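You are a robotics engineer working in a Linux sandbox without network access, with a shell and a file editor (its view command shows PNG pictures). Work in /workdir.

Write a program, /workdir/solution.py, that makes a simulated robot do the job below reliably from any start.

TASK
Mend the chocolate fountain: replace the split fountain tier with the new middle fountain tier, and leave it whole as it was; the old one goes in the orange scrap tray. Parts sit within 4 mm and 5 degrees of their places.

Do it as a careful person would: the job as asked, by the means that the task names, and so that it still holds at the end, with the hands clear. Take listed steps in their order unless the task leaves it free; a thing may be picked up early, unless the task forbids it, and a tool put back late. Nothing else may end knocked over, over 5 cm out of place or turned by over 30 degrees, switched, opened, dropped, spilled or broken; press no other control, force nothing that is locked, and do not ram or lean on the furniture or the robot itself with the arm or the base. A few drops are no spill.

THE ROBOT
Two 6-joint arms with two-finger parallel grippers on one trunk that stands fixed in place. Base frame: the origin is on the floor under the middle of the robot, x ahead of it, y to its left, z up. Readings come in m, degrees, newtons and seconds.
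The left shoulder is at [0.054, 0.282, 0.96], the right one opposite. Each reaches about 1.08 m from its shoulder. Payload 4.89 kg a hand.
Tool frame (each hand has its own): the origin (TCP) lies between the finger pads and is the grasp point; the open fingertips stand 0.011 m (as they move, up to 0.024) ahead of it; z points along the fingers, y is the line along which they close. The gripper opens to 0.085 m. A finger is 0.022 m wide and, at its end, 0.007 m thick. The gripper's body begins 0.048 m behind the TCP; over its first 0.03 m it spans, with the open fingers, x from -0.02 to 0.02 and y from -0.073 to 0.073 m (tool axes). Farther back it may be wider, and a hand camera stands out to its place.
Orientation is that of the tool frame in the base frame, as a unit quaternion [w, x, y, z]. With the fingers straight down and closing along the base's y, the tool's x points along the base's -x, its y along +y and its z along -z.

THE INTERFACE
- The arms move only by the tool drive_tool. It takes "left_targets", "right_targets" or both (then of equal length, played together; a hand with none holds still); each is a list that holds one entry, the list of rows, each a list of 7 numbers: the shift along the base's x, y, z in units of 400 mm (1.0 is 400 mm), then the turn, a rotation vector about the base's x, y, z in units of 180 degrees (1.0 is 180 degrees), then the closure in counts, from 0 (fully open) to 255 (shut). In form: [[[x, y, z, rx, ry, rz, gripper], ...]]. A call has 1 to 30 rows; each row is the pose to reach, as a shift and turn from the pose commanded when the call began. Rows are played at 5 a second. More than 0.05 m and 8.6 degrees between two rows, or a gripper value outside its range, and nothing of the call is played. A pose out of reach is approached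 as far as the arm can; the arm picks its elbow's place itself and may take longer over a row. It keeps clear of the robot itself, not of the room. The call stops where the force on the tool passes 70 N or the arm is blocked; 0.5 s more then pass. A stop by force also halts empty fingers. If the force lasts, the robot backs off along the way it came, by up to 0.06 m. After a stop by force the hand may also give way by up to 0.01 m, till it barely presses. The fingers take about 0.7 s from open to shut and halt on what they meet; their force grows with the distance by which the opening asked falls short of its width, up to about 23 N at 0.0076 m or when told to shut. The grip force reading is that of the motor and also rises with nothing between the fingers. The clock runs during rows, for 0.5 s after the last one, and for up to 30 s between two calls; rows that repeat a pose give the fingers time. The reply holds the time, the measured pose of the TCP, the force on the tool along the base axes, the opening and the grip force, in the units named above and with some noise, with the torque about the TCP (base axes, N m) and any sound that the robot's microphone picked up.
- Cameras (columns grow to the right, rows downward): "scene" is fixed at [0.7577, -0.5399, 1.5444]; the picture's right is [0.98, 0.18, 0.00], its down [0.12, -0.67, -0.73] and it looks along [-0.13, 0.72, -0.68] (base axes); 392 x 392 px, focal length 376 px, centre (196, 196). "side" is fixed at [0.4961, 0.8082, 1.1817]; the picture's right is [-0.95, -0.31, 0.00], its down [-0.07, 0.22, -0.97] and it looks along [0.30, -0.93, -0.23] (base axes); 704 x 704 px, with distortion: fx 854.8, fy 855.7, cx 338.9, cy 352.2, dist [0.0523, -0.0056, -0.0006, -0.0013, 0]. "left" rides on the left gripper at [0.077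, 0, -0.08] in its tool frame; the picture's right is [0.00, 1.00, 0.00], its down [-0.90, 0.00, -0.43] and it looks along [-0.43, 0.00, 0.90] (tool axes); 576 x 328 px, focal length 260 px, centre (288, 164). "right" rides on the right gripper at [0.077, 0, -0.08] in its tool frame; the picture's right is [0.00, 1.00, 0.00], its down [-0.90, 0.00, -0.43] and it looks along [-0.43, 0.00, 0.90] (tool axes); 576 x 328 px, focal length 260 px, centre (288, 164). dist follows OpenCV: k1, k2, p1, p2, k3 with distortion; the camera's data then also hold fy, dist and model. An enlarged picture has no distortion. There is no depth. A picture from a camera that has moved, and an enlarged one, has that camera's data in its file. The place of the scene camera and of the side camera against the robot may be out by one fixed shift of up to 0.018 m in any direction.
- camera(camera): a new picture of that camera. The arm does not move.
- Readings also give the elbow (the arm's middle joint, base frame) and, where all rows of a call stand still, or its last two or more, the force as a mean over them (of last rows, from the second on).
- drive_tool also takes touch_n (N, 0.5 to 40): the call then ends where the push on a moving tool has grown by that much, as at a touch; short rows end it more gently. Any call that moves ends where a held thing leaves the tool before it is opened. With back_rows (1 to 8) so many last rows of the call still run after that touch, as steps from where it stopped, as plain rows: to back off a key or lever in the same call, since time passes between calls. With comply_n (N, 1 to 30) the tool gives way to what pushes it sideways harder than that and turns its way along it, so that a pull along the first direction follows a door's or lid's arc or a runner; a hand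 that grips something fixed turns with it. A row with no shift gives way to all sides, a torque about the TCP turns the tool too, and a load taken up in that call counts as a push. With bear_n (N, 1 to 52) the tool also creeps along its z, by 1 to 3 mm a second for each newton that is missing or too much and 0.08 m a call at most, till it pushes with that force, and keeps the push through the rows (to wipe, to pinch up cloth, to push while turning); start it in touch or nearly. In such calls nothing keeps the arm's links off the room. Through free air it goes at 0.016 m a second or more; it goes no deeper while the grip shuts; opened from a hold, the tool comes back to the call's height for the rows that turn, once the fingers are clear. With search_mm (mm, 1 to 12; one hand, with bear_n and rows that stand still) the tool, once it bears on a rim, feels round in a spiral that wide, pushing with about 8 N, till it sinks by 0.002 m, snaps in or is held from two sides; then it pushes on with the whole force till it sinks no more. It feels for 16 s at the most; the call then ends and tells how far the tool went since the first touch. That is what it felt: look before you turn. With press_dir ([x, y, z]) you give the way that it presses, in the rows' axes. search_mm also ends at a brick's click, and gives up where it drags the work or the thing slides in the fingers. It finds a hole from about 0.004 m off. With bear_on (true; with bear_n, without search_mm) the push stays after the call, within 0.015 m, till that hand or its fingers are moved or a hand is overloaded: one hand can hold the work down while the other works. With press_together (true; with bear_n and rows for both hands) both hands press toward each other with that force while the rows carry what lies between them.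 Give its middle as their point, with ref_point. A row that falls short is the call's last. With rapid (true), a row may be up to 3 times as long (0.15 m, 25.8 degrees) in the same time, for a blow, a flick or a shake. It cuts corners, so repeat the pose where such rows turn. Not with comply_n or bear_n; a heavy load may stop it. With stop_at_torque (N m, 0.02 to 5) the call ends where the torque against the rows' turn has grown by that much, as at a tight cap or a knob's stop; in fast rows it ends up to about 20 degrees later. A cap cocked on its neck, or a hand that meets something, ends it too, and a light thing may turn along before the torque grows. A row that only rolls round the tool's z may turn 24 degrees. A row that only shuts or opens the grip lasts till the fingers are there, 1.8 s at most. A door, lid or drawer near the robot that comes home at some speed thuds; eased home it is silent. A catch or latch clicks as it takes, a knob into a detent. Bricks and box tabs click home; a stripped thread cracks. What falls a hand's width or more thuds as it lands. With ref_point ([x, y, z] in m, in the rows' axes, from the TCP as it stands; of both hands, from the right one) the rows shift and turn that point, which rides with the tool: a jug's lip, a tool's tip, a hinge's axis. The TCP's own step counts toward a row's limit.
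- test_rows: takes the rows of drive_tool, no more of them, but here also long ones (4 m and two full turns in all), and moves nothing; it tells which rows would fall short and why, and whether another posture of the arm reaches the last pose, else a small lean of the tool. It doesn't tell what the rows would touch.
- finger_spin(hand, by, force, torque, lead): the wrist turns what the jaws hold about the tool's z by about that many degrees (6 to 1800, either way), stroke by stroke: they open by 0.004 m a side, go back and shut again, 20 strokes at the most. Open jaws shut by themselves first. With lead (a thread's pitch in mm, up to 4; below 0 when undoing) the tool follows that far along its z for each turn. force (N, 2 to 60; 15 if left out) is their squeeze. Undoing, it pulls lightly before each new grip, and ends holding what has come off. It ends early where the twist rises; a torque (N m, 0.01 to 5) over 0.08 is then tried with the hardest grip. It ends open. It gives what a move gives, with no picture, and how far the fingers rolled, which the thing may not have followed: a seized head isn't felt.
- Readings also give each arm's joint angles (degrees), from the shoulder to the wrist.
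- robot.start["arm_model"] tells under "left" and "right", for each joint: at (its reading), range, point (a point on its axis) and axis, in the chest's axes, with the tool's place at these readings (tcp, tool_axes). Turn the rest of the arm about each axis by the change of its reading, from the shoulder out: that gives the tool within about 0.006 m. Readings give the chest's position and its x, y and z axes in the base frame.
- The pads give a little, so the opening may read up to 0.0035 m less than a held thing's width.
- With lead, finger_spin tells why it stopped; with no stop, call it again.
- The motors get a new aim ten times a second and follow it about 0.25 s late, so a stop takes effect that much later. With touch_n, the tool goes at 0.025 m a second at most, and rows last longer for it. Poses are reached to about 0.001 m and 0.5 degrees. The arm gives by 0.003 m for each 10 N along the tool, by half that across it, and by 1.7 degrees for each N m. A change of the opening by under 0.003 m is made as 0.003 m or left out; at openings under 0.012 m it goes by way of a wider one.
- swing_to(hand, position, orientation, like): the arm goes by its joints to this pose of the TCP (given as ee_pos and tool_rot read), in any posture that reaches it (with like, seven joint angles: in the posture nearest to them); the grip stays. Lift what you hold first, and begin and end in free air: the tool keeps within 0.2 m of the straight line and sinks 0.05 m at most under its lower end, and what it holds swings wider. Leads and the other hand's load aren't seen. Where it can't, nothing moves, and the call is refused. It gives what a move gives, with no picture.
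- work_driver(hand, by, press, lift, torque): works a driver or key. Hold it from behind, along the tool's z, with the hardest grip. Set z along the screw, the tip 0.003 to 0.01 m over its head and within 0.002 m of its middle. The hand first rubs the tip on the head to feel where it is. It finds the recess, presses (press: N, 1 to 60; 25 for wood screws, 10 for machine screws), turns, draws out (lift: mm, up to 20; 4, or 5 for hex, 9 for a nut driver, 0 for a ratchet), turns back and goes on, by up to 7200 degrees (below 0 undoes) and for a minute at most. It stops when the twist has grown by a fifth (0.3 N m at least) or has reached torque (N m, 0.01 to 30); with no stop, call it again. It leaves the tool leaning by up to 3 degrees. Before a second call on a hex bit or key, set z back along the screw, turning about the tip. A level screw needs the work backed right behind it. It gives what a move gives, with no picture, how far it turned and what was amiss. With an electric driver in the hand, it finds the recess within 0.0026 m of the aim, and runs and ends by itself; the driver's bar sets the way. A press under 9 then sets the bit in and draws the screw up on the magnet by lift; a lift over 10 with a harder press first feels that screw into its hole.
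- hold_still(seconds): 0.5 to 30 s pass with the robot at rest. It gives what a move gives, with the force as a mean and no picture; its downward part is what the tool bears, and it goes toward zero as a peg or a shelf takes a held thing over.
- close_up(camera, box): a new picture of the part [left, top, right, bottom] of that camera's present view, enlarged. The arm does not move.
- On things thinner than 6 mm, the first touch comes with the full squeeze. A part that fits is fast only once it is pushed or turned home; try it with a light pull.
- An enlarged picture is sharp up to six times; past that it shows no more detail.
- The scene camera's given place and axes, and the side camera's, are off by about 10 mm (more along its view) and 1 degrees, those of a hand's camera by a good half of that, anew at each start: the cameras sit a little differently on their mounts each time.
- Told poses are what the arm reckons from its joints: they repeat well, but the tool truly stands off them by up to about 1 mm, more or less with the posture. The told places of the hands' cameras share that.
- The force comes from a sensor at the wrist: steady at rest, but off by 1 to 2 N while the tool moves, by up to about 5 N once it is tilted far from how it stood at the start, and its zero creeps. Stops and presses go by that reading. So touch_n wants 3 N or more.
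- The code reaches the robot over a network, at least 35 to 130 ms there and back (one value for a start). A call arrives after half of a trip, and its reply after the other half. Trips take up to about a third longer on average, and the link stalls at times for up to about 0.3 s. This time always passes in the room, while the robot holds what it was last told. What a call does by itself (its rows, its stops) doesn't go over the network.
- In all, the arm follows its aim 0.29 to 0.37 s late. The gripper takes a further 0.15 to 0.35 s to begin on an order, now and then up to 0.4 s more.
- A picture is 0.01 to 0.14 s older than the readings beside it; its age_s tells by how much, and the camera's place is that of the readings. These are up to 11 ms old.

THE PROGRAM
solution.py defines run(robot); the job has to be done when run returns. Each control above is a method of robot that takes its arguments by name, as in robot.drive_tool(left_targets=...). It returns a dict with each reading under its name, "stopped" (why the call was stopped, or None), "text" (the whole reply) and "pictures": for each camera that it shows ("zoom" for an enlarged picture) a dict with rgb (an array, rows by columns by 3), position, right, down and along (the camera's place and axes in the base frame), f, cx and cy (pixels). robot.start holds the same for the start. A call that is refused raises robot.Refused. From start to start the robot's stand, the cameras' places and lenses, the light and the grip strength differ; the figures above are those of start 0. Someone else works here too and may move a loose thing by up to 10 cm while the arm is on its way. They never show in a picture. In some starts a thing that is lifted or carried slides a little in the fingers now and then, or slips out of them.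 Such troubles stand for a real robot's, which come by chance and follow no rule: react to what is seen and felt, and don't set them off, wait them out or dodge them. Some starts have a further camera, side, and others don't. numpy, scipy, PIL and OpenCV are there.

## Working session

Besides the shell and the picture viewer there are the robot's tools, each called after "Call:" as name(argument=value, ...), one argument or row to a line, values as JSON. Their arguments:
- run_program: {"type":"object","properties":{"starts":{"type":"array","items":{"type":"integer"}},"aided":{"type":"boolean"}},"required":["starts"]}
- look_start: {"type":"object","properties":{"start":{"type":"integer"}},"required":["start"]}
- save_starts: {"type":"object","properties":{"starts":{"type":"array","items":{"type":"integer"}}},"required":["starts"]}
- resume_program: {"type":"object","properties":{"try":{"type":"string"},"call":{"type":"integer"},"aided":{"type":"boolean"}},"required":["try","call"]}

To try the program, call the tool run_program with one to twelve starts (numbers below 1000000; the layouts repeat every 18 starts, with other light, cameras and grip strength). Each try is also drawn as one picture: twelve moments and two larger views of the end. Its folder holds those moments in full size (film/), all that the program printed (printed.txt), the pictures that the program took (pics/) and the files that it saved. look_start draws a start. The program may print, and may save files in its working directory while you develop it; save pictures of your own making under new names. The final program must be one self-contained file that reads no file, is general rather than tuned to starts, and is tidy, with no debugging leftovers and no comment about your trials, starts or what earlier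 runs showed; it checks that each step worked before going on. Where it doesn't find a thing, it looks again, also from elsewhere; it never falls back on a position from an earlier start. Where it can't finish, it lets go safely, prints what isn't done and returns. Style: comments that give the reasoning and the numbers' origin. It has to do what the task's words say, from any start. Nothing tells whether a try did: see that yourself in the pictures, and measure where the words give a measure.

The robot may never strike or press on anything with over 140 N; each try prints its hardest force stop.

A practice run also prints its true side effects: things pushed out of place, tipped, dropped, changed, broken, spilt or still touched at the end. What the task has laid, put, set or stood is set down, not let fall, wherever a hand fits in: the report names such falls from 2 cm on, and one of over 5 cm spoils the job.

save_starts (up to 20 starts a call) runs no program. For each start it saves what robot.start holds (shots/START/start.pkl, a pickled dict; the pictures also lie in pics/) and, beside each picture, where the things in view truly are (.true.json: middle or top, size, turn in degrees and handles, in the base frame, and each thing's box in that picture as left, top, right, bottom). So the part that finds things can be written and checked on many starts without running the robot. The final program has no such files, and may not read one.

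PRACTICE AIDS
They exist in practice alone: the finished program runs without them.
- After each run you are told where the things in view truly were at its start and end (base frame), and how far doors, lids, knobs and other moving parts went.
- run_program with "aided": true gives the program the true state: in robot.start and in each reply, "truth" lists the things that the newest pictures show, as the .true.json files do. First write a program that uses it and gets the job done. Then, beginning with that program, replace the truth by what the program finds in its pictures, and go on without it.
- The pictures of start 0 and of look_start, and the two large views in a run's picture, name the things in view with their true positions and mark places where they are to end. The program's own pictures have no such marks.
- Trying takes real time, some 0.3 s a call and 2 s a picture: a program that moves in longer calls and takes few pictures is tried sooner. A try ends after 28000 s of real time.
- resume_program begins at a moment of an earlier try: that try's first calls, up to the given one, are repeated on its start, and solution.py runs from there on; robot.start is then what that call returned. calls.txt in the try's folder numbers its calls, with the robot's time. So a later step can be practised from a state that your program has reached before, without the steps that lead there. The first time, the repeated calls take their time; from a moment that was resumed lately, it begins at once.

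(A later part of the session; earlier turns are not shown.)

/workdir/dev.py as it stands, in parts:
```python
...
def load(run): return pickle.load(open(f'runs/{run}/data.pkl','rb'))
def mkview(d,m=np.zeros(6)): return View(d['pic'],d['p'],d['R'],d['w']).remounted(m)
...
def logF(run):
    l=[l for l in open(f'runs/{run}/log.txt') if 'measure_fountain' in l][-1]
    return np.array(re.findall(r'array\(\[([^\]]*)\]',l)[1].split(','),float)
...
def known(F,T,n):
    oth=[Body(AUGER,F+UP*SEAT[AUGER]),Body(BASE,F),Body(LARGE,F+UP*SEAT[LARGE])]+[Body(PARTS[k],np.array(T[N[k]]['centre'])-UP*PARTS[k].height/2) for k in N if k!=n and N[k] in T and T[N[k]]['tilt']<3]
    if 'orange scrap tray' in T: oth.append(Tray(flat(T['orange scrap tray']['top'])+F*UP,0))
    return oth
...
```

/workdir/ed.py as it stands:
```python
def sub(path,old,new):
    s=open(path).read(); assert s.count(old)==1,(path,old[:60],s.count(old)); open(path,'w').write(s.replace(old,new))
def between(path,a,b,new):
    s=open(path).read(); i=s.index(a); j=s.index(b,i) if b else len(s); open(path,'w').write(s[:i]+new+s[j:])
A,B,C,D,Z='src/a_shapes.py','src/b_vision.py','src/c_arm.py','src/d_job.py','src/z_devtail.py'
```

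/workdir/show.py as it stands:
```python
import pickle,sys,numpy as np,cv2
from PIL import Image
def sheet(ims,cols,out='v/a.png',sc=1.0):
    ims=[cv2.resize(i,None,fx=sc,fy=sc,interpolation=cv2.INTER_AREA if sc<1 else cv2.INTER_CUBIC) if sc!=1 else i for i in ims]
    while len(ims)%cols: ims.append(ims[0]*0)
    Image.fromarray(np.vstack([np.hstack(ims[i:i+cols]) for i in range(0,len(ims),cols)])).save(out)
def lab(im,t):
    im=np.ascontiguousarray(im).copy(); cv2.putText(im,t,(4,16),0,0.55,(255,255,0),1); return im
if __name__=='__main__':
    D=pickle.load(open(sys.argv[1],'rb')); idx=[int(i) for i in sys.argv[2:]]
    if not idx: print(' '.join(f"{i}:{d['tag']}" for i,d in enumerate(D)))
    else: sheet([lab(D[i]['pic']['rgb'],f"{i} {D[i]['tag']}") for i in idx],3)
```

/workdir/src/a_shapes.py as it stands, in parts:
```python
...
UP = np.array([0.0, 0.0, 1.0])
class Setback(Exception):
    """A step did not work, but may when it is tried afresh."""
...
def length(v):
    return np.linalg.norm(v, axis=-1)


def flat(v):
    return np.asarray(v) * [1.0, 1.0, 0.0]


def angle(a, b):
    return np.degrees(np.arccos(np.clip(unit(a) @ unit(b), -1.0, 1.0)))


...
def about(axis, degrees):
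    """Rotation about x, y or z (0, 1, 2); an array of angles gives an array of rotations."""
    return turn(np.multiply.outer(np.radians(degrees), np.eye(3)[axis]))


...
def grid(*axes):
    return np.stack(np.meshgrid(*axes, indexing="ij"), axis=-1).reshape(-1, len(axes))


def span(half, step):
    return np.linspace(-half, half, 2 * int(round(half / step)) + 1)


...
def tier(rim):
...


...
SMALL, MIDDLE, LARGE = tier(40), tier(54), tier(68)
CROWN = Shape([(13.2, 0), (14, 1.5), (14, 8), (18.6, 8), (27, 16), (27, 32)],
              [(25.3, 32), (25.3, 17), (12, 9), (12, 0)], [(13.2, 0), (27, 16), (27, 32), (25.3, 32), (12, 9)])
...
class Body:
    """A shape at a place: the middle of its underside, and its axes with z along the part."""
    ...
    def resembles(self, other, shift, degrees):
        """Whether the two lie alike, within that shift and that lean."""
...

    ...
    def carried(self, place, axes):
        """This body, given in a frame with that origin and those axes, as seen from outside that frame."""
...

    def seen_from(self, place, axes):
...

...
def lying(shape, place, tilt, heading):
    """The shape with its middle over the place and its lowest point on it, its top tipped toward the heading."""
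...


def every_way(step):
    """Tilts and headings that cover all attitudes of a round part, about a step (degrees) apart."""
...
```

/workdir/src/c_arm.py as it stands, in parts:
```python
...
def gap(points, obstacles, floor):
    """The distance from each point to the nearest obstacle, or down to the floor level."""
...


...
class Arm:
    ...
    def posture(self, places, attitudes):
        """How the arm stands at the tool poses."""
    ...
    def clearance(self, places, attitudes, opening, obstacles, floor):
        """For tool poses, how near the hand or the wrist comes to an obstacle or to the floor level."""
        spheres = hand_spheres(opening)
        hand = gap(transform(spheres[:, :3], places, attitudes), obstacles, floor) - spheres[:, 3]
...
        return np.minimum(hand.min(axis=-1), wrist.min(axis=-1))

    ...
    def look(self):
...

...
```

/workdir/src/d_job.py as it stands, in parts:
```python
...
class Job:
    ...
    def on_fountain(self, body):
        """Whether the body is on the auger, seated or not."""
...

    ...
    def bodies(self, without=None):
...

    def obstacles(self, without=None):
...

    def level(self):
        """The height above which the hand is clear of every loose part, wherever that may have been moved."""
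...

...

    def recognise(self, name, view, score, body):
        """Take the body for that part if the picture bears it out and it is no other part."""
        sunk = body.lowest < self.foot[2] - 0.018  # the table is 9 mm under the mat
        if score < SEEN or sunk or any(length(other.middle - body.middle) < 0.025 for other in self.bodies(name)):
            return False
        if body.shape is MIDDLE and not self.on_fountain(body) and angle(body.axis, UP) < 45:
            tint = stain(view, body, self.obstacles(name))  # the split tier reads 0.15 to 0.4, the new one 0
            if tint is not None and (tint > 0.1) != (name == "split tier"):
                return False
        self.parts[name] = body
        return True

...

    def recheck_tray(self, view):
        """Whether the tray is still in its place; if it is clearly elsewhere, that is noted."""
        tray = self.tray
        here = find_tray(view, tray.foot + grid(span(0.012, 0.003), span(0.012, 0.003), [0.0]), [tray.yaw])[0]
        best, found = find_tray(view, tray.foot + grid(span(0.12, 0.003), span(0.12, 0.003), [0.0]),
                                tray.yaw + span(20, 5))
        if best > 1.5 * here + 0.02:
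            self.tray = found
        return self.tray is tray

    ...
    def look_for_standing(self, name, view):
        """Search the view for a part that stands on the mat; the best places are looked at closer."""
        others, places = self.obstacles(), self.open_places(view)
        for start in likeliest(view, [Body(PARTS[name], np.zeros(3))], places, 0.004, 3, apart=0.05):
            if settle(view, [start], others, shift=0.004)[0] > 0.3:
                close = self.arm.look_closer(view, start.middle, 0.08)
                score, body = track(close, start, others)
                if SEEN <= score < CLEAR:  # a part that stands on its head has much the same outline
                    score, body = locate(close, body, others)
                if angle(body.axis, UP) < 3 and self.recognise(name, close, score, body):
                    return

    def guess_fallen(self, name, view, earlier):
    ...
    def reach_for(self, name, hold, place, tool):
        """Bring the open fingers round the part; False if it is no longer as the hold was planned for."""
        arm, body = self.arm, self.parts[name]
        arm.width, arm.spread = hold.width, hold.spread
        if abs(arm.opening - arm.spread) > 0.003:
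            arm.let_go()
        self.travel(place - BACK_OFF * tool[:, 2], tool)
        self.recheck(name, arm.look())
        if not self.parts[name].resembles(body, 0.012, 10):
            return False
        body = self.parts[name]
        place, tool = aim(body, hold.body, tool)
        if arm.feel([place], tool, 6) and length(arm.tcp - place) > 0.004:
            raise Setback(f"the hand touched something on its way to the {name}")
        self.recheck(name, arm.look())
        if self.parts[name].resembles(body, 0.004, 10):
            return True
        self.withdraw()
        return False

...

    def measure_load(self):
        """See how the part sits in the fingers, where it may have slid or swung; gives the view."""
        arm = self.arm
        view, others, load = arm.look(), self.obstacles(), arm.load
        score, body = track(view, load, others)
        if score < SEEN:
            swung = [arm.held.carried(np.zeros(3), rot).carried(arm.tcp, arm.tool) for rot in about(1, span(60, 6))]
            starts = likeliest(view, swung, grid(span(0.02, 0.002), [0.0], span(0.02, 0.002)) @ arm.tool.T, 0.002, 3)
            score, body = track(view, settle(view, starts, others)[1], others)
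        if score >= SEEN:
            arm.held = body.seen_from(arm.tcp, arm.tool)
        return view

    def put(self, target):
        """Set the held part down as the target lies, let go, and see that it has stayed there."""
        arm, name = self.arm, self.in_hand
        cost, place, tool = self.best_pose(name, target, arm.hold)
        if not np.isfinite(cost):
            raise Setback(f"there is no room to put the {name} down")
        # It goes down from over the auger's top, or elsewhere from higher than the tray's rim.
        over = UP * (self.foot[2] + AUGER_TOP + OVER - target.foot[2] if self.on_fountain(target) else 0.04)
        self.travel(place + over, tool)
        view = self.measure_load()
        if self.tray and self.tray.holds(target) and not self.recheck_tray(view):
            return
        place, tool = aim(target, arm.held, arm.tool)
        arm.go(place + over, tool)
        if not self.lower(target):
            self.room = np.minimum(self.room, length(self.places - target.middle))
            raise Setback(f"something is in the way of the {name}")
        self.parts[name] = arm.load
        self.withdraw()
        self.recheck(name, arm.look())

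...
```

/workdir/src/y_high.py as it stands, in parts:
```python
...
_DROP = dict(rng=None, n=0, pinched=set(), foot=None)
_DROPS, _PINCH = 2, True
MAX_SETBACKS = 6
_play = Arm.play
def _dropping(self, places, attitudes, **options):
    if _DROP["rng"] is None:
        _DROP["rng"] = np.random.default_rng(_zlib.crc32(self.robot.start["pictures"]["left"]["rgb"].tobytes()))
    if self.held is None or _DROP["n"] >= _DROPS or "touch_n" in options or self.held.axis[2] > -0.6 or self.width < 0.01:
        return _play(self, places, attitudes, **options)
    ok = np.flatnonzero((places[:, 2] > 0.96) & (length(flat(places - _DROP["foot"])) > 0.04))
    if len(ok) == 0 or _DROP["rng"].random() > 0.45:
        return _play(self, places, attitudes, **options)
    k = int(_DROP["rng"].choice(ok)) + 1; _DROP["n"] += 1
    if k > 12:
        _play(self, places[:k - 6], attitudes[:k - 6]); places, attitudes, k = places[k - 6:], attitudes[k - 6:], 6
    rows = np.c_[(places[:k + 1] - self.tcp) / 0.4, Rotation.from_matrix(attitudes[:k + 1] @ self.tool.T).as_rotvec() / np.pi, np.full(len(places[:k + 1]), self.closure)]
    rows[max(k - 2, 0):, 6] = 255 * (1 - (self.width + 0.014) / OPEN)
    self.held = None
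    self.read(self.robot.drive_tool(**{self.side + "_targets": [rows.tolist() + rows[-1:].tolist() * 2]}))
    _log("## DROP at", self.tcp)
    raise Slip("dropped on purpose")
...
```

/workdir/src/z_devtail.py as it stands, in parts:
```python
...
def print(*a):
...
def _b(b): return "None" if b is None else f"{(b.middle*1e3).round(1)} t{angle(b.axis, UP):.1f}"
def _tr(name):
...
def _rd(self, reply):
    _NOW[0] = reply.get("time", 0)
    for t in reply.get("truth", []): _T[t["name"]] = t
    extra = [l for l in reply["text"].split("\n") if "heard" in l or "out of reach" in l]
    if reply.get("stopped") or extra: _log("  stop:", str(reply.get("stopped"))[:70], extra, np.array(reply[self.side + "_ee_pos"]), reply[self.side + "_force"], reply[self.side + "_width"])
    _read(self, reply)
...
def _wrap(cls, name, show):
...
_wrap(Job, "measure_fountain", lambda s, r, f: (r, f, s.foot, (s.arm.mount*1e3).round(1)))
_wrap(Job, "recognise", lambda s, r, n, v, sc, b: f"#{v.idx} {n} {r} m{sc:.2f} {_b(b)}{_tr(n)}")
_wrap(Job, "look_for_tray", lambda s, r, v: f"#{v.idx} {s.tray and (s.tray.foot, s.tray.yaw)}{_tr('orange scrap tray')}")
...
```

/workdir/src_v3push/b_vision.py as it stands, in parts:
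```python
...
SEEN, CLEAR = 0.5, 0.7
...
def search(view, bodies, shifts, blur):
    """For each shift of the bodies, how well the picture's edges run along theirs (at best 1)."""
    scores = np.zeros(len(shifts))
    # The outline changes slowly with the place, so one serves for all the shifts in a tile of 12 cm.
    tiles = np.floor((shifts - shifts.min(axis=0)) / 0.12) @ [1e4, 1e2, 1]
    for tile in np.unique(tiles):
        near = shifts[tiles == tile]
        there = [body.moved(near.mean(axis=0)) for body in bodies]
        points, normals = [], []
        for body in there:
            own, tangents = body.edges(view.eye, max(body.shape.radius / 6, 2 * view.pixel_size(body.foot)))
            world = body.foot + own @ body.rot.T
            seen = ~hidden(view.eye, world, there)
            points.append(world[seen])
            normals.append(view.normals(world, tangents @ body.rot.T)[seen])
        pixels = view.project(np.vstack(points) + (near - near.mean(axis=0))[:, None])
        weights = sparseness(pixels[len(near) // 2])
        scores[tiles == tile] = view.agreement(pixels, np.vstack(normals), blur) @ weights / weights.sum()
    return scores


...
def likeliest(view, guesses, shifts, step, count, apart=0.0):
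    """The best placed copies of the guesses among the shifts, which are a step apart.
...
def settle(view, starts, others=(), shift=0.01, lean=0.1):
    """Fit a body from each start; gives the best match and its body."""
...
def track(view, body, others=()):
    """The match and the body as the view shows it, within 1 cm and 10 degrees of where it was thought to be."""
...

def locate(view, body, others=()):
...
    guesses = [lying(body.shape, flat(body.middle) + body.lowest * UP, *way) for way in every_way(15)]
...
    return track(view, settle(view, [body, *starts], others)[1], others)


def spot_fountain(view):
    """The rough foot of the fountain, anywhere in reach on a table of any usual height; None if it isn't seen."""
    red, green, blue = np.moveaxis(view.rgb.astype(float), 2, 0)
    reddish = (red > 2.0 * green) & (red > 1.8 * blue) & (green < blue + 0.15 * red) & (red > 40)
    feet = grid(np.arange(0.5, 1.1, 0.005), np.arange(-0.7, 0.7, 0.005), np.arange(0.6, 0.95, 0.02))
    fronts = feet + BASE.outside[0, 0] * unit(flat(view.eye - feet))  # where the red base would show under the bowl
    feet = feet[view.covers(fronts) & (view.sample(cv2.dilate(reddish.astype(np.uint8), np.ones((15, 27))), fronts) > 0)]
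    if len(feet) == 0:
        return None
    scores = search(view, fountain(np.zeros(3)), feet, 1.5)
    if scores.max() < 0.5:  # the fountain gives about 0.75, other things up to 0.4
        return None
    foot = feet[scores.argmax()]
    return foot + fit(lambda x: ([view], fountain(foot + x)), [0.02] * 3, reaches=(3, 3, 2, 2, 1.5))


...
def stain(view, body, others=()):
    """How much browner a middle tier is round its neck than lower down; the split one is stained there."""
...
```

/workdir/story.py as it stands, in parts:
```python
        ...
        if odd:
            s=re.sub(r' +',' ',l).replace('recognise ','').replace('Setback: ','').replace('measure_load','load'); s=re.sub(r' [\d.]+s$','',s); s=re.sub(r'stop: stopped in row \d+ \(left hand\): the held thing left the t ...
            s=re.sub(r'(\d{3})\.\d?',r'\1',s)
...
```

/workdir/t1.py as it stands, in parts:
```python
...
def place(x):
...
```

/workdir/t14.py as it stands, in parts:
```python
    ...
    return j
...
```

```bash
cd /workdir && cat > e5.py <<'EOF'
from ed import *
sub(C,'''        wrist = gap(self.posture(places, attitudes).joints, obstacles, floor) - 0.06  # a wrist joint's radius
''','''        # The wrist's middle joint is 6 cm in radius; the forearm's end reaches 8 cm beyond the joint that it carries.
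        wrist = gap(self.posture(places, attitudes).joints, obstacles, floor) - [0.06, 0.088]
''')
between(B,'def locate(','def spot_fountain(','''def trace(view, body, others=()):
    """As track, but anywhere within 12 cm on the same level."""
    starts = likeliest(view, [body], grid(span(0.12, 0.003), span(0.12, 0.003), [0.0]), 0.003, 4)
    return track(view, settle(view, starts, others)[1], others)


def locate(view, body, others=()):
    """As track, but in any attitude, resting at about the body's level within 6 cm of its place."""
    guesses = [lying(body.shape, flat(body.middle) + body.lowest * UP, *way) for way in every_way(15)]
    starts = likeliest(view, guesses, grid(span(0.06, 0.004), span(0.06, 0.004), span(0.008, 0.008)), 0.004, 8)
    return track(view, settle(view, [body, *starts], others)[1], others)


def in_fingers(view, body, others=()):
    """As track, but for a held part, which may have slid along the pads and swung about them."""
    held = body.seen_from(view.tcp, view.tool)
    swung = [held.carried(view.tcp, view.tool @ rot) for rot in about(1, span(60, 6))]
    starts = likeliest(view, swung, grid(span(0.024, 0.002), [0.0], span(0.024, 0.002)) @ view.tool.T, 0.002, 3)
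    return track(view, settle(view, starts, others)[1], others)


def pursue(view, body, others, wider):
    """Track the body and, while the match is not clear, try the wider searches."""
    score, seen = track(view, body, others)
    for find in wider:
        if score < CLEAR:
            better, other = find(view, body, others)
            if better > score + 0.05:  # among so many poses, some always fit a little better by chance
                score, seen = better, other
    return score, seen


''')
between(D,'    def recognise(','    def recheck_tray(','''    def credible(self, name, score, body):
        """Whether the picture bears the body out, and it is neither inside the table nor another part."""
        return (score >= SEEN and body.lowest > self.foot[2] - 0.018  # the table is 9 mm under the mat
                and all(length(other.middle - body.middle) > 0.025 for other in self.bodies(without=name)))

    def recognise(self, name, view, score, body):
        """Take a body that a search has turned up for that part, unless it is the other middle tier."""
        if body.shape is MIDDLE and not self.on_fountain(body) and angle(body.axis, UP) < 45:
            tint = stain(view, body, self.obstacles())  # the split tier reads 0.15 to 0.4, the new one about 0
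            if tint is not None and (tint > 0.1) != (name == "split tier"):
                return
        if self.credible(name, score, body):
            self.parts[name] = body

    def sight(self, name, view):
        """A known part as the view shows it, or None; a loose one may have been moved by 10 cm or have toppled."""
        body = self.parts[name]
        score, seen = pursue(view, body, self.obstacles(without=name), [] if self.on_fountain(body) else [trace, locate])
        return seen if self.credible(name, score, seen) else None

    def recheck(self, name, view):
        self.parts[name] = self.sight(name, view)
        if self.parts[name] is None:
            raise Setback(f"the {name} is not where it was")

''')
sub(D,'''            if settle(view, [start], others, shift=0.004)[0] > 0.3:
''','''            if self.parts[name] is None and settle(view, [start], others, shift=0.004)[0] > 0.3:
''')
sub(D,'''                if angle(body.axis, UP) < 3 and self.recognise(name, close, score, body):
                    return
''','''                if angle(body.axis, UP) < 3:
                    self.recognise(name, close, score, body)
''')
sub(D,'''        self.recheck(name, arm.look())
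        if self.parts[name].resembles(body, 0.004, 10):''','''        self.parts[name] = self.sight(name, arm.look()) or body  # from so near, the bowl may hide it
        if self.parts[name].resembles(body, 0.004, 10):''')
between(D,'    def measure_load(','    def put(','''    def measure_load(self):
        """See how the part sits in the fingers; gives the view."""
        arm, view = self.arm, self.arm.look()
        score, body = pursue(view, arm.load, self.obstacles(), [in_fingers])
        if score >= SEEN:
            arm.held = body.seen_from(arm.tcp, arm.tool)
        return view

''')
sub(Z,'''_wrap(Job, "recognise", lambda s, r, n, v, sc, b: f"#{v.idx} {n} {r} m{sc:.2f} {_b(b)}{_tr(n)}")''','''_wrap(Job, "recognise", lambda s, r, n, v, sc, b: f"#{v.idx} {n} {s.parts[n] is b} m{sc:.2f} {_b(b)}{_tr(n)}")
_pursue = pursue; _LAST = [None]
def pursue(*a):
    _LAST[0] = _pursue(*a); return _LAST[0]
_wrap(Job, "sight", lambda s, r, n, v: f"recognise #{v.idx} {n} {r is not None} m{_LAST[0][0]:.2f} {_b(_LAST[0][1])}{_tr(n)}")''')
sub(Z,'''if "heard" in l or "out of reach" in l]''','''if "heard" in l or "out of reach" in l or "leant" in l]''')
EOF
python3 e5.py; sed -i "s/replace('recognise ','')/replace('recognise ','').replace('sight ','')/" story.py; cat > t27.py <<'EOF'
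from dev import *
D=load('018_start49');F=logF('018_start49'); v=mkview(D[19],D[19]['m']); oth=known(F,D[19]['truth'],'crown')
s,b=pursue(v,Body(CROWN,[.8403,.2957,.7815-.016]),oth,[in_fingers]); print(s,b.middle,angle(b.axis,UP))
D=load('018_start54');F=logF('018_start54'); v=mkview(D[48],D[48]['m']); oth=known(F,D[48]['truth'],'crown')
for h in range(0,360,45):
    t=time.time(); s,b=pursue(v,lying(CROWN,np.array([.841,.395,F[2]]),79,h),oth,[trace,locate]); print(h,round(s,2),b.middle,round(angle(b.axis,UP)),round(time.time()-t,1))
EOF
python3 t27.py; export OMP_NUM_THREADS=1; python3 t15.py
```

```text
0.8086584469522978 [0.838  0.2959 0.7646] 0.17615770441486964
0 0.83 [0.8762 0.4287 0.769 ] 51 6.8
45 0.83 [0.8762 0.4287 0.769 ] 51 6.7
90 0.83 [0.8762 0.4287 0.769 ] 51 6.5
135 0.83 [0.8762 0.4287 0.769 ] 51 6.5
180 0.83 [0.8762 0.4287 0.769 ] 51 5.8
225 0.83 [0.8762 0.4287 0.769 ] 51 6.2
270 0.83 [0.8762 0.4287 0.769 ] 51 5.7
315 0.83 [0.8762 0.4287 0.769 ] 51 5.9
crown [0.   0.18 0.  ]
small tier [0.  0.3 0. ]
small tier [(-12, 0), (-9, 9), (0, 12), (9, 9), (12, 0), (0, -12), (-12, 30), (2, 25), (20, 30)]
   0 1        1        1        1        X        1        1        1        1       
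 111 2p11111p pp111pp2 pp1XXp2p 211XX2pp XX1XXXpp pp2XX11p 11111111 11111111 ppX111pp
new tier [(-14, 0), (-10, 10), (0, 14), (10, 10), (14, 0), (0, -14), (-12, 30), (2, 25), (20, 30)]
   0 1        1        1        1        X        1        1        .        1       
 123 pp11111p p11111pp .2p2..p. p211Xppp pX1XXppp pppX112p 11111111 ........ ppp122pp
crown [(-11, 0), (-8, 8), (0, 11), (8, 8), (11, 0), (0, -11), (-12, 30), (2, 25), (20, 30)]
   0 1        1        1        1        X        1        1        1        1       
  51 1Xo111oX Xo111o21 X111oX1X X11oX1XX XXoXXXXX XX1Xo11X 11111111 11111111 11111111
 180 2        2        2        2        X        2        2        2        2       
```

```bash
cd /workdir && cat > e6.py <<'EOF'
from ed import *
sub(B,'''a tile of 12 cm.
    tiles = np.floor((shifts - shifts.min(axis=0)) / 0.12)''','''a tile of 12.5 cm.
    tiles = np.floor((shifts - shifts.min(axis=0)) / 0.125)''')
sub(D,'''        if body.shape is MIDDLE and not self.on_fountain(body) and angle(body.axis, UP) < 45:
''','''        both_loose = not any(map(self.on_fountain, (body, self.parts["split tier"], self.parts["new tier"])))
        if body.shape is MIDDLE and both_loose and angle(body.axis, UP) < 45:
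''')
sub('src/y_high.py',"or self.width < 0.01:","or self.width < 0.01 or self.held.shape is SMALL:")
sub('src/y_high.py',"(places[:, 2] > 0.96)","(places[:, 2] > 1.02)")
sub('src/y_high.py',"> 0.45:","> 0.6:")
sub('src/y_high.py',"_DROPS, _PINCH = 2, True\nMAX_SETBACKS = 6","_DROPS, _PINCH = 3, True\nMAX_SETBACKS = 8")
EOF
python3 e6.py; ./build.sh src/y_high.py src/z_devtail.py
```

```text
1430 solution.py
```

Call:
run_program(
  starts=[55,56,57,58,59,60,61,62],
  aided=true,
)

```text
start 55: the program ran to its end; ended at 270 s after 161 calls; force stops 0; side effects: none; picture: runs/020_start55/film.png
truly, at the start (base frame, m): large fountain tier middle [0.84, 0.12, 0.868], turned -90.0 degrees; middle fountain tier middle [0.725, -0.08, 0.776], turned -90.0 degrees; small fountain tier middle [0.84, 0.12, 0.96], turned -90.0 degrees; fountain auger middle [0.84, 0.12, 0.911], turned -90.0 degrees; fountain crown middle [0.84, 0.12, 0.995], turned -90.0 degrees; split fountain tier middle [0.84, 0.12, 0.914], turned -90.0 degrees; orange scrap tray top [0.875, -0.215, 0.753], turned -90.0 degrees
truly, at the end (base frame, m): large fountain tier middle [0.84, 0.12, 0.868], turned -90.0 degrees; middle fountain tier middle [0.839, 0.121, 0.914], turned -88.0 degrees; small fountain tier middle [0.84, 0.12, 0.96], turned -90.0 degrees; fountain auger middle [0.84, 0.12, 0.911], turned -91.0 degrees; fountain crown middle [0.84, 0.121, 0.995], turned 1.0 degrees; split fountain tier middle [0.877, -0.216, 0.78], turned -98.0 degrees; orange scrap tray top [0.875, -0.215, 0.753], turned -90.0 degrees; chocolate fountain base middle [0.84, 0.12, 0.799], turned -90.0 degrees; fountain kit board middle [0.8, 0.12, 0.759], turned -90.0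 degrees
The fountain is whole and the split tier is in the tray.
t 269.4 pics 59

start 56: the program ran to its end; ended at 443 s after 236 calls; force stops 0; side effects: wk tier split was dropped, not set down; wk crown was dropped, not set down; picture: runs/020_start56/film.png
truly, at the start (base frame, m): large fountain tier middle [0.84, 0.17, 0.868], turned -90.0 degrees; middle fountain tier middle [0.725, -0.03, 0.776], turned -90.0 degrees; small fountain tier middle [0.84, 0.17, 0.96], turned -90.0 degrees; fountain crown middle [0.84, 0.17, 0.995], turned -90.0 degrees; split fountain tier middle [0.84, 0.17, 0.914], turned -90.0 degrees; orange scrap tray top [0.875, -0.165, 0.753], turned -90.0 degrees
truly, at the end (base frame, m): large fountain tier middle [0.84, 0.169, 0.868], turned -90.0 degrees; middle fountain tier middle [0.84, 0.17, 0.914], turned -74.0 degrees; small fountain tier middle [0.84, 0.17, 0.96], turned -89.0 degrees; fountain auger middle [0.839, 0.17, 0.911], turned -88.0 degrees; fountain crown middle [0.84, 0.17, 0.995], turned 129.0 degrees; split fountain tier middle [0.876, -0.166, 0.78], turned -140.0 degrees; orange scrap tray top [0.875, -0.165, 0.753], turned -90.0 degrees; chocolate fountain base middle [0.84, 0.17, 0.799], turned -90.0 degrees; fountain kit board middle [0.8, 0.17, 0.759], turned -90.0 degrees
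The fountain is whole and the split tier is in the tray.
t 443.1 pics 82

start 57: the program ran to its end; ended at 363 s after 202 calls; force stops 0; side effects: none; picture: runs/020_start57/film.png
truly, at the start (base frame, m): large fountain tier middle [0.84, 0.22, 0.868], turned -90.0 degrees; middle fountain tier middle [0.725, 0.02, 0.776], turned -90.0 degrees; small fountain tier middle [0.84, 0.22, 0.96], turned -90.0 degrees; fountain auger middle [0.84, 0.22, 0.911], turned -90.0 degrees; fountain crown middle [0.84, 0.22, 0.995], turned -90.0 degrees; split fountain tier middle [0.84, 0.22, 0.914], turned -90.0 degrees; orange scrap tray top [0.875, -0.115, 0.753], turned -90.0 degrees
truly, at the end (base frame, m): large fountain tier middle [0.84, 0.22, 0.868], turned -91.0 degrees; middle fountain tier middle [0.84, 0.219, 0.914], turned -87.0 degrees; small fountain tier middle [0.839, 0.22, 0.96], turned -89.0 degrees; fountain auger middle [0.84, 0.22, 0.911], turned -94.0 degrees; fountain crown middle [0.84, 0.22, 0.995], turned -90.0 degrees; split fountain tier middle [0.873, -0.116, 0.783], turned 40.0 degrees; orange scrap tray top [0.875, -0.115, 0.753], turned -90.0 degrees; chocolate fountain base middle [0.84, 0.22, 0.799], turned -90.0 degrees; fountain kit board middle [0.8, 0.22, 0.759], turned -90.0 degrees
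The fountain is whole and the split tier is in the tray.
t 362.8 pics 72

start 58: the program ran to its end; ended at 519 s after 270 calls; force stops 0; side effects: wk crown was dropped, not set down; wk tier middle was dropped, not set down; wk tier split was dropped, not set down; picture: runs/020_start58/film.png
truly, at the start (base frame, m): large fountain tier middle [0.84, 0.12, 0.868], turned -90.0 degrees; middle fountain tier middle [0.725, -0.08, 0.776], turned -90.0 degrees; small fountain tier middle [0.84, 0.12, 0.96], turned -90.0 degrees; fountain auger middle [0.84, 0.12, 0.911], turned -90.0 degrees; fountain crown middle [0.84, 0.12, 0.995], turned -90.0 degrees; split fountain tier middle [0.84, 0.12, 0.914], turned -90.0 degrees; orange scrap tray top [0.875, -0.215, 0.753], turned -90.0 degrees
truly, at the end (base frame, m): large fountain tier middle [0.84, 0.12, 0.868], turned -90.0 degrees; middle fountain tier middle [0.84, 0.12, 0.914], turned -2.0 degrees; small fountain tier middle [0.841, 0.12, 0.96], turned -86.0 degrees; fountain auger middle [0.84, 0.121, 0.911], turned -95.0 degrees; fountain crown middle [1.15, 0.381, 0.76], turned 171.0 degrees; split fountain tier middle [0.876, -0.216, 0.78], turned -83.0 degrees; orange scrap tray top [0.875, -0.215, 0.753], turned -90.0 degrees; chocolate fountain base middle [0.84, 0.12, 0.799], turned -90.0 degrees; fountain kit board middle [0.8, 0.12, 0.759], turned -90.0 degrees
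Stopping: too many steps have failed.
Not done: the crown is not on its seat.
t 518.6 pics 81

start 59: the program ran to its end; ended at 372 s after 202 calls; force stops 0; side effects: wk tier middle was dropped, not set down; wk crown was dropped, not set down; picture: runs/020_start59/film.png
truly, at the start (base frame, m): large fountain tier middle [0.84, 0.17, 0.868], turned -90.0 degrees; middle fountain tier middle [0.725, -0.03, 0.776], turned -90.0 degrees; small fountain tier middle [0.84, 0.17, 0.96], turned -90.0 degrees; fountain auger middle [0.84, 0.17, 0.911], turned -90.0 degrees; fountain crown middle [0.84, 0.17, 0.995], turned -90.0 degrees; split fountain tier middle [0.84, 0.17, 0.914], turned -90.0 degrees; orange scrap tray top [0.875, -0.165, 0.753], turned -90.0 degrees
truly, at the end (base frame, m): large fountain tier middle [0.84, 0.169, 0.868], turned -90.0 degrees; middle fountain tier middle [0.84, 0.17, 0.914], turned 116.0 degrees; small fountain tier middle [0.84, 0.17, 0.96], turned -90.0 degrees; fountain auger middle [0.841, 0.17, 0.911], turned -93.0 degrees; fountain crown middle [0.84, 0.17, 0.995], turned 64.0 degrees; split fountain tier middle [0.875, -0.166, 0.78], turned -105.0 degrees; orange scrap tray top [0.875, -0.165, 0.753], turned -90.0 degrees; chocolate fountain base middle [0.84, 0.17, 0.799], turned -90.0 degrees; fountain kit board middle [0.8, 0.17, 0.759], turned -90.0 degrees
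The fountain is whole and the split tier is in the tray.
t 371.9 pics 67

start 60: the program ran to its end; ended at 380 s after 204 calls; force stops 0; side effects: none; picture: runs/020_start60/film.png
truly, at the start (base frame, m): large fountain tier middle [0.84, 0.22, 0.868], turned -90.0 degrees; middle fountain tier middle [0.725, 0.02, 0.776], turned -90.0 degrees; small fountain tier middle [0.84, 0.22, 0.96], turned -90.0 degrees; fountain auger middle [0.84, 0.22, 0.911], turned -90.0 degrees; fountain crown middle [0.84, 0.22, 0.995], turned -90.0 degrees; split fountain tier middle [0.84, 0.22, 0.914], turned -90.0 degrees; orange scrap tray top [0.875, -0.115, 0.753], turned -90.0 degrees
truly, at the end (base frame, m): large fountain tier middle [0.841, 0.221, 0.868], turned -90.0 degrees; middle fountain tier middle [0.84, 0.22, 0.914], turned -160.0 degrees; small fountain tier middle [0.839, 0.22, 0.96], turned -89.0 degrees; fountain auger middle [0.841, 0.22, 0.911], turned -95.0 degrees; fountain crown middle [0.84, 0.22, 0.995], turned -89.0 degrees; split fountain tier middle [0.878, -0.117, 0.783], turned 152.0 degrees; orange scrap tray top [0.875, -0.115, 0.753], turned -90.0 degrees; chocolate fountain base middle [0.84, 0.22, 0.799], turned -90.0 degrees; fountain kit board middle [0.8, 0.22, 0.759], turned -90.0 degrees
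The fountain is whole and the split tier is in the tray.
t 379.5 pics 72

start 61: the program ran to its end; ended at 239 s after 135 calls; force stops 0; side effects: none; picture: runs/020_start61/film.png
truly, at the start (base frame, m): large fountain tier middle [0.84, 0.12, 0.868], turned -90.0 degrees; middle fountain tier middle [0.725, -0.08, 0.776], turned -90.0 degrees; small fountain tier middle [0.84, 0.12, 0.96], turned -90.0 degrees; fountain auger middle [0.84, 0.12, 0.911], turned -90.0 degrees; fountain crown middle [0.84, 0.12, 0.995], turned -90.0 degrees; split fountain tier middle [0.84, 0.12, 0.914], turned -90.0 degrees; orange scrap tray top [0.875, -0.215, 0.753], turned -90.0 degrees
truly, at the end (base frame, m): large fountain tier middle [0.84, 0.12, 0.868], turned -90.0 degrees; middle fountain tier middle [0.84, 0.12, 0.914], turned -82.0 degrees; small fountain tier middle [0.839, 0.12, 0.96], turned -87.0 degrees; fountain auger middle [0.84, 0.12, 0.911], turned -90.0 degrees; fountain crown middle [0.84, 0.12, 0.995], turned -152.0 degrees; split fountain tier middle [0.876, -0.214, 0.78], turned -96.0 degrees; orange scrap tray top [0.875, -0.215, 0.753], turned -90.0 degrees; chocolate fountain base middle [0.84, 0.12, 0.799], turned -90.0 degrees; fountain kit board middle [0.8, 0.12, 0.759], turned -90.0 degrees
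The fountain is whole and the split tier is in the tray.
t 239.2 pics 50

start 62: the program ran to its end; ended at 284 s after 171 calls; force stops 0; side effects: none; picture: runs/020_start62/film.png
truly, at the start (base frame, m): large fountain tier middle [0.84, 0.17, 0.868], turned -90.0 degrees; middle fountain tier middle [0.725, -0.03, 0.776], turned -90.0 degrees; small fountain tier middle [0.84, 0.17, 0.96], turned -90.0 degrees; fountain auger middle [0.84, 0.17, 0.911], turned -90.0 degrees; fountain crown middle [0.84, 0.17, 0.995], turned -90.0 degrees; split fountain tier middle [0.84, 0.17, 0.914], turned -90.0 degrees; orange scrap tray top [0.875, -0.165, 0.753], turned -90.0 degrees
truly, at the end (base frame, m): large fountain tier middle [0.84, 0.17, 0.868], turned -90.0 degrees; middle fountain tier middle [0.84, 0.17, 0.914], turned -82.0 degrees; small fountain tier middle [0.839, 0.17, 0.96], turned -90.0 degrees; fountain auger middle [0.84, 0.17, 0.911], turned -91.0 degrees; fountain crown middle [0.84, 0.17, 0.995], turned -90.0 degrees; split fountain tier middle [0.876, -0.166, 0.78], turned -102.0 degrees; orange scrap tray top [0.875, -0.165, 0.753], turned -90.0 degrees; chocolate fountain base middle [0.84, 0.17, 0.799], turned -90.0 degrees; fountain kit board middle [0.8, 0.17, 0.759], turned -90.0 degrees
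The fountain is whole and the split tier is in the tray.
t 283.5 pics 62
```

```bash
cd /workdir; python3 story.py 020 | grep -v "feel True" | grep -v " True m" | cut -c1-118
```

```text
020_start55
   49.3 ## DROP at [0.8389 0.2437 1.0518] crown.
   158 ## DROP at [ 0.7654 -0.0288 1.0709] new tier.
020_start56
   103 ## DROP at [0.8526 0.0473 1.0696] split tier.
   247 ## something is in the way of the crown.
   251 ## DROP at [0.8376 0.3107 1.0044] crown.
   266 confirm crown last #56 False [916 262 768] t20.0 TRUE [842 250 855] t27
   306 plan crown -> [840 170 995] t0.0 open 0.085 slant 15 at [0.8428 0.2583 0.871 ] z [ 0.1 -0.25 -0.96] x [-0.6 -0.
   320 ## DROP at [0.8425 0.2386 1.0548] crown.
   335 confirm crown last #68 False [904 258 773] t160 TRUE [819 246 855] t25
   384 ## the hand touched something on its way to the crown.
   412 plan crown -> [840 170 995] t0.0 open 0.085 slant 15 at [0.818 0.2535 0.8713] z [ 0.15 -0.19 -0.97] x [-0.28 -0
020_start57
   96.8 ## DROP at [0.8545 0.054 1.0688] split tier.
   116 plan split tier -> [ 873 -116 783] t123 open 0.018 slant 140 at [0.8097 0.0764 0.8192] z [-0.37 -0.35 -0.86] x 
   188 ## DROP at [0.8169 0.1856 1.068 ] new tier.
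   235 plan new tier -> [729 364 779] t123 open 0.018 slant 148 at [0.6177 0.0423 0.835 ] z [ 0.65 -0.3 -0.69] x [-0.2
   265 plan new tier -> [839 219 913] t0.0 open 0.085 slant 75 at [0.7095 0.3571 0.7763] z [ 0.74 0.07 -0.67] x [-0.67
020_start58
   54.3 ## DROP at [0.8389 0.2606 1.0169] crown.
   124 ## DROP at [ 0.857 -0.0512 1.0259] split tier.
   213 ## DROP at [0.8189 0.0853 1.0692] new tier.
   221 confirm new tier last #58 False [ 888 -472 804] t40.0 TRUE [715 -38. 779] t123
   235 confirm new tier last #62 False [736 -28.4 782] t120 TRUE [715 -38. 779] t123
   235 confirm new tier last #62 False [ 892 -400 804] t40.0 TRUE [715 -38. 779] t123
   274 plan new tier -> [840 449 780] t123 open 0.018 slant 140 at [ 0.7491 -0.0576 0.8382] z [-0.25 -0.18 -0.95] x [-
   302 plan new tier -> [840 119 914] t0.0 open 0.085 slant 75 at [0.8217 0.4405 0.7802] z [ 0.71 0.13 -0.69] x [-0.69
   373 ## there is no room to take the crown.
   514 ## Stopping: too many steps have failed.
020_start59
   51.9 ## DROP at [0.838 0.2938 1.0488] crown.
   148 ## DROP at [0.7957 0.098 1.07 ] new tier.
   197 ## DROP at [0.8171 0.1365 1.0702] new tier.
   242 plan new tier -> [833 500 780] t123 open 0.018 slant 140 at [ 0.6886 -0.0271 0.8497] z [ 0.6 -0.12 -0.79] x [-0
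   273 plan new tier -> [838 170 914] t0.0 open 0.085 slant 75 at [0.8128 0.4965 0.7787] z [ 0.7 0.22 -0.68] x [-0.63 
020_start60
   99.4 ## DROP at [0.8555 0.0503 1.028 ] split tier.
   119 plan split tier -> [ 874 -115 783] t123 open 0.018 slant 140 at [ 0.7982 -0.0778 0.8161] z [ 0.45 0.64 -0.62] x
   196 ## DROP at [0.8162 0.1864 1.0696] new tier.
   244 plan new tier -> [728 370 779] t123 open 0.018 slant 140 at [ 0.7161 -0.0099 0.8437] z [ 0.31 0.19 -0.93] x [-0
   281 plan new tier -> [838 220 914] t0.0 open 0.085 slant 75 at [0.7077 0.37 0.7782] z [ 0.7 0.24 -0.67] x [-0.65 -0
020_start61
   49.0 ## DROP at [0.8382 0.2459 1.0505] crown.
   203 plan crown -> [839 120 995] t0.0 open 0.018 slant 0 at [0.7011 0.6758 0.7739] z [-0.19 -0.76 -0.62] x [-0.42 -0
020_start62
   92.8 ## DROP at [ 0.8578 -0.003 0.9856] split tier.
   172 ## DROP at [0.7542 0.0232 1.0684] new tier.
```

```bash
cd /workdir && sed -n '/^ 1[6-9][0-9]\./,/in the way/p' runs/020_start56/log.txt | grep -v "stop:" | cut -c1-165 | tail -42; grep -B4 "touched some" runs/020_start56/log.txt | cut -c1-170
```

```text
 175.7 right_auger auger TRUE [839. 170. 911.] t0 0.1s
 175.7 plan new tier -> [840.4 170.6 914.1] t0.0 open 0.085 slant 45 at [ 0.724  -0.0293  0.8016] z [ 0.65 -0.27 -0.71] x [-0.65  0.27 -0.71] 1.0s
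 179.5 sight recognise #39 new tier True m0.83 [725.6 -29.6 775.7] t0.1 TRUE [725. -30. 776.] t0 0.1s
 183.5 feel False short [0.3 0.2 0.3] 0.0s
 183.5 sight recognise #40 new tier True m0.87 [725.6 -29.6 775.9] t0.0 TRUE [725. -30. 776.] t0 0.1s
 190.8 measure_load #41 m0.78 held [-0.1  0.7  3. ] slant 45.0 [ 840.5  171.7 1045.9] t0.5 TRUE [ 840.  171. 1046.] t0 0.1s
 199.7 feel True short [0.3 0.  2.9] 0.0s
 203.4 sight recognise #42 new tier True m0.77 [840.8 170.4 913.7] t0.3 TRUE [840. 170. 914.] t0 0.1s
 203.4 ## Taking the small tier.
 203.4 plan small tier -> [840.4 170.6 960.1] t0.0 open 0.085 slant 45 at [0.8387 0.465  0.8016] z [ 0.68  0.18 -0.71] x [-0.68 -0.18 -0.71] 1.2s
 207.4 sight recognise #43 small tier True m0.80 [840.6 465.4 775.5] t0.0 TRUE [840. 465. 776.] t0 0.1s
 211.5 feel False short [-0.1 -0.6 -0.1] 0.0s
 211.5 sight recognise #44 small tier True m0.86 [840.3 465.6 776. ] t0.0 TRUE [840. 465. 776.] t0 0.1s
 218.4 measure_load #45 m0.81 held [-0.1  0.9  2.2] slant 45.1 [ 839.9  171.4 1045.9] t0.2 TRUE [ 839.  171. 1046.] t0 0.2s
 224.7 feel True short [-0.2 -0.6  2.9] 0.0s
 227.9 sight recognise #46 small tier True m0.78 [840.8 169.5 959.5] t0.2 TRUE [840. 169. 960.] t0 0.1s
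 227.9 ## Taking the crown.
 227.9 plan crown -> [840.4 170.6 995.1] t0.0 open 0.085 slant 30 at [0.8395 0.3458 0.7825] z [ 0.51  0.   -0.86] x [-0.86 -0.   -0.51] 2.0s
 232.5 sight recognise #47 crown True m0.85 [841.5 345.6 764.7] t0.6 TRUE [841. 345. 765.] t0 0.1s
 236.8 feel False short [ 0.3 -0.4  0.3] 0.0s
 236.8 sight recognise #48 crown True m0.83 [841.  345.8 765. ] t0.2 TRUE [841. 345. 765.] t0 0.1s
 243.4 measure_load #49 m0.74 held [0.8 0.8 3. ] slant 30.4 [ 839.7  172.  1035.4] t0.2 TRUE [ 840.  171. 1035.] t0 0.1s
 247.4 feel True short [0.2 0.1 8.2] 0.0s
 247.4 measure_load #50 m0.75 held [-1.2  1.   2.8] slant 40.3 [ 839.7  170.9 1001.6] t9.6 TRUE [ 840.  170. 1002.] t9 0.6s
 247.4 ## Setback: something is in the way of the crown.
 374.2 plan crown -> [840.4 170.6 995.1] t0.0 open 0.085 slant 30 at [0.8192 0.2526 0.871 ] z [-0.11  0.06 -0.99] x [-0.32  0.94  0.09] 1.7s
 379.9 sight recognise #73 crown True m0.87 [819.5 246.4 854.9] t26.0 TRUE [819. 246. 855.] t25 0.1s
 384.2   stop: stopped in row 16 (left hand): the force on the tool changed by as muc [] [0.8194 0.2523 0.8765] [0.1, 0.0, -0.5] 0.0853
 384.2 feel True short [ 0.7 -0.5  5.1] 0.0s
 384.2 ## Setback: the hand touched something on its way to the crown.
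```

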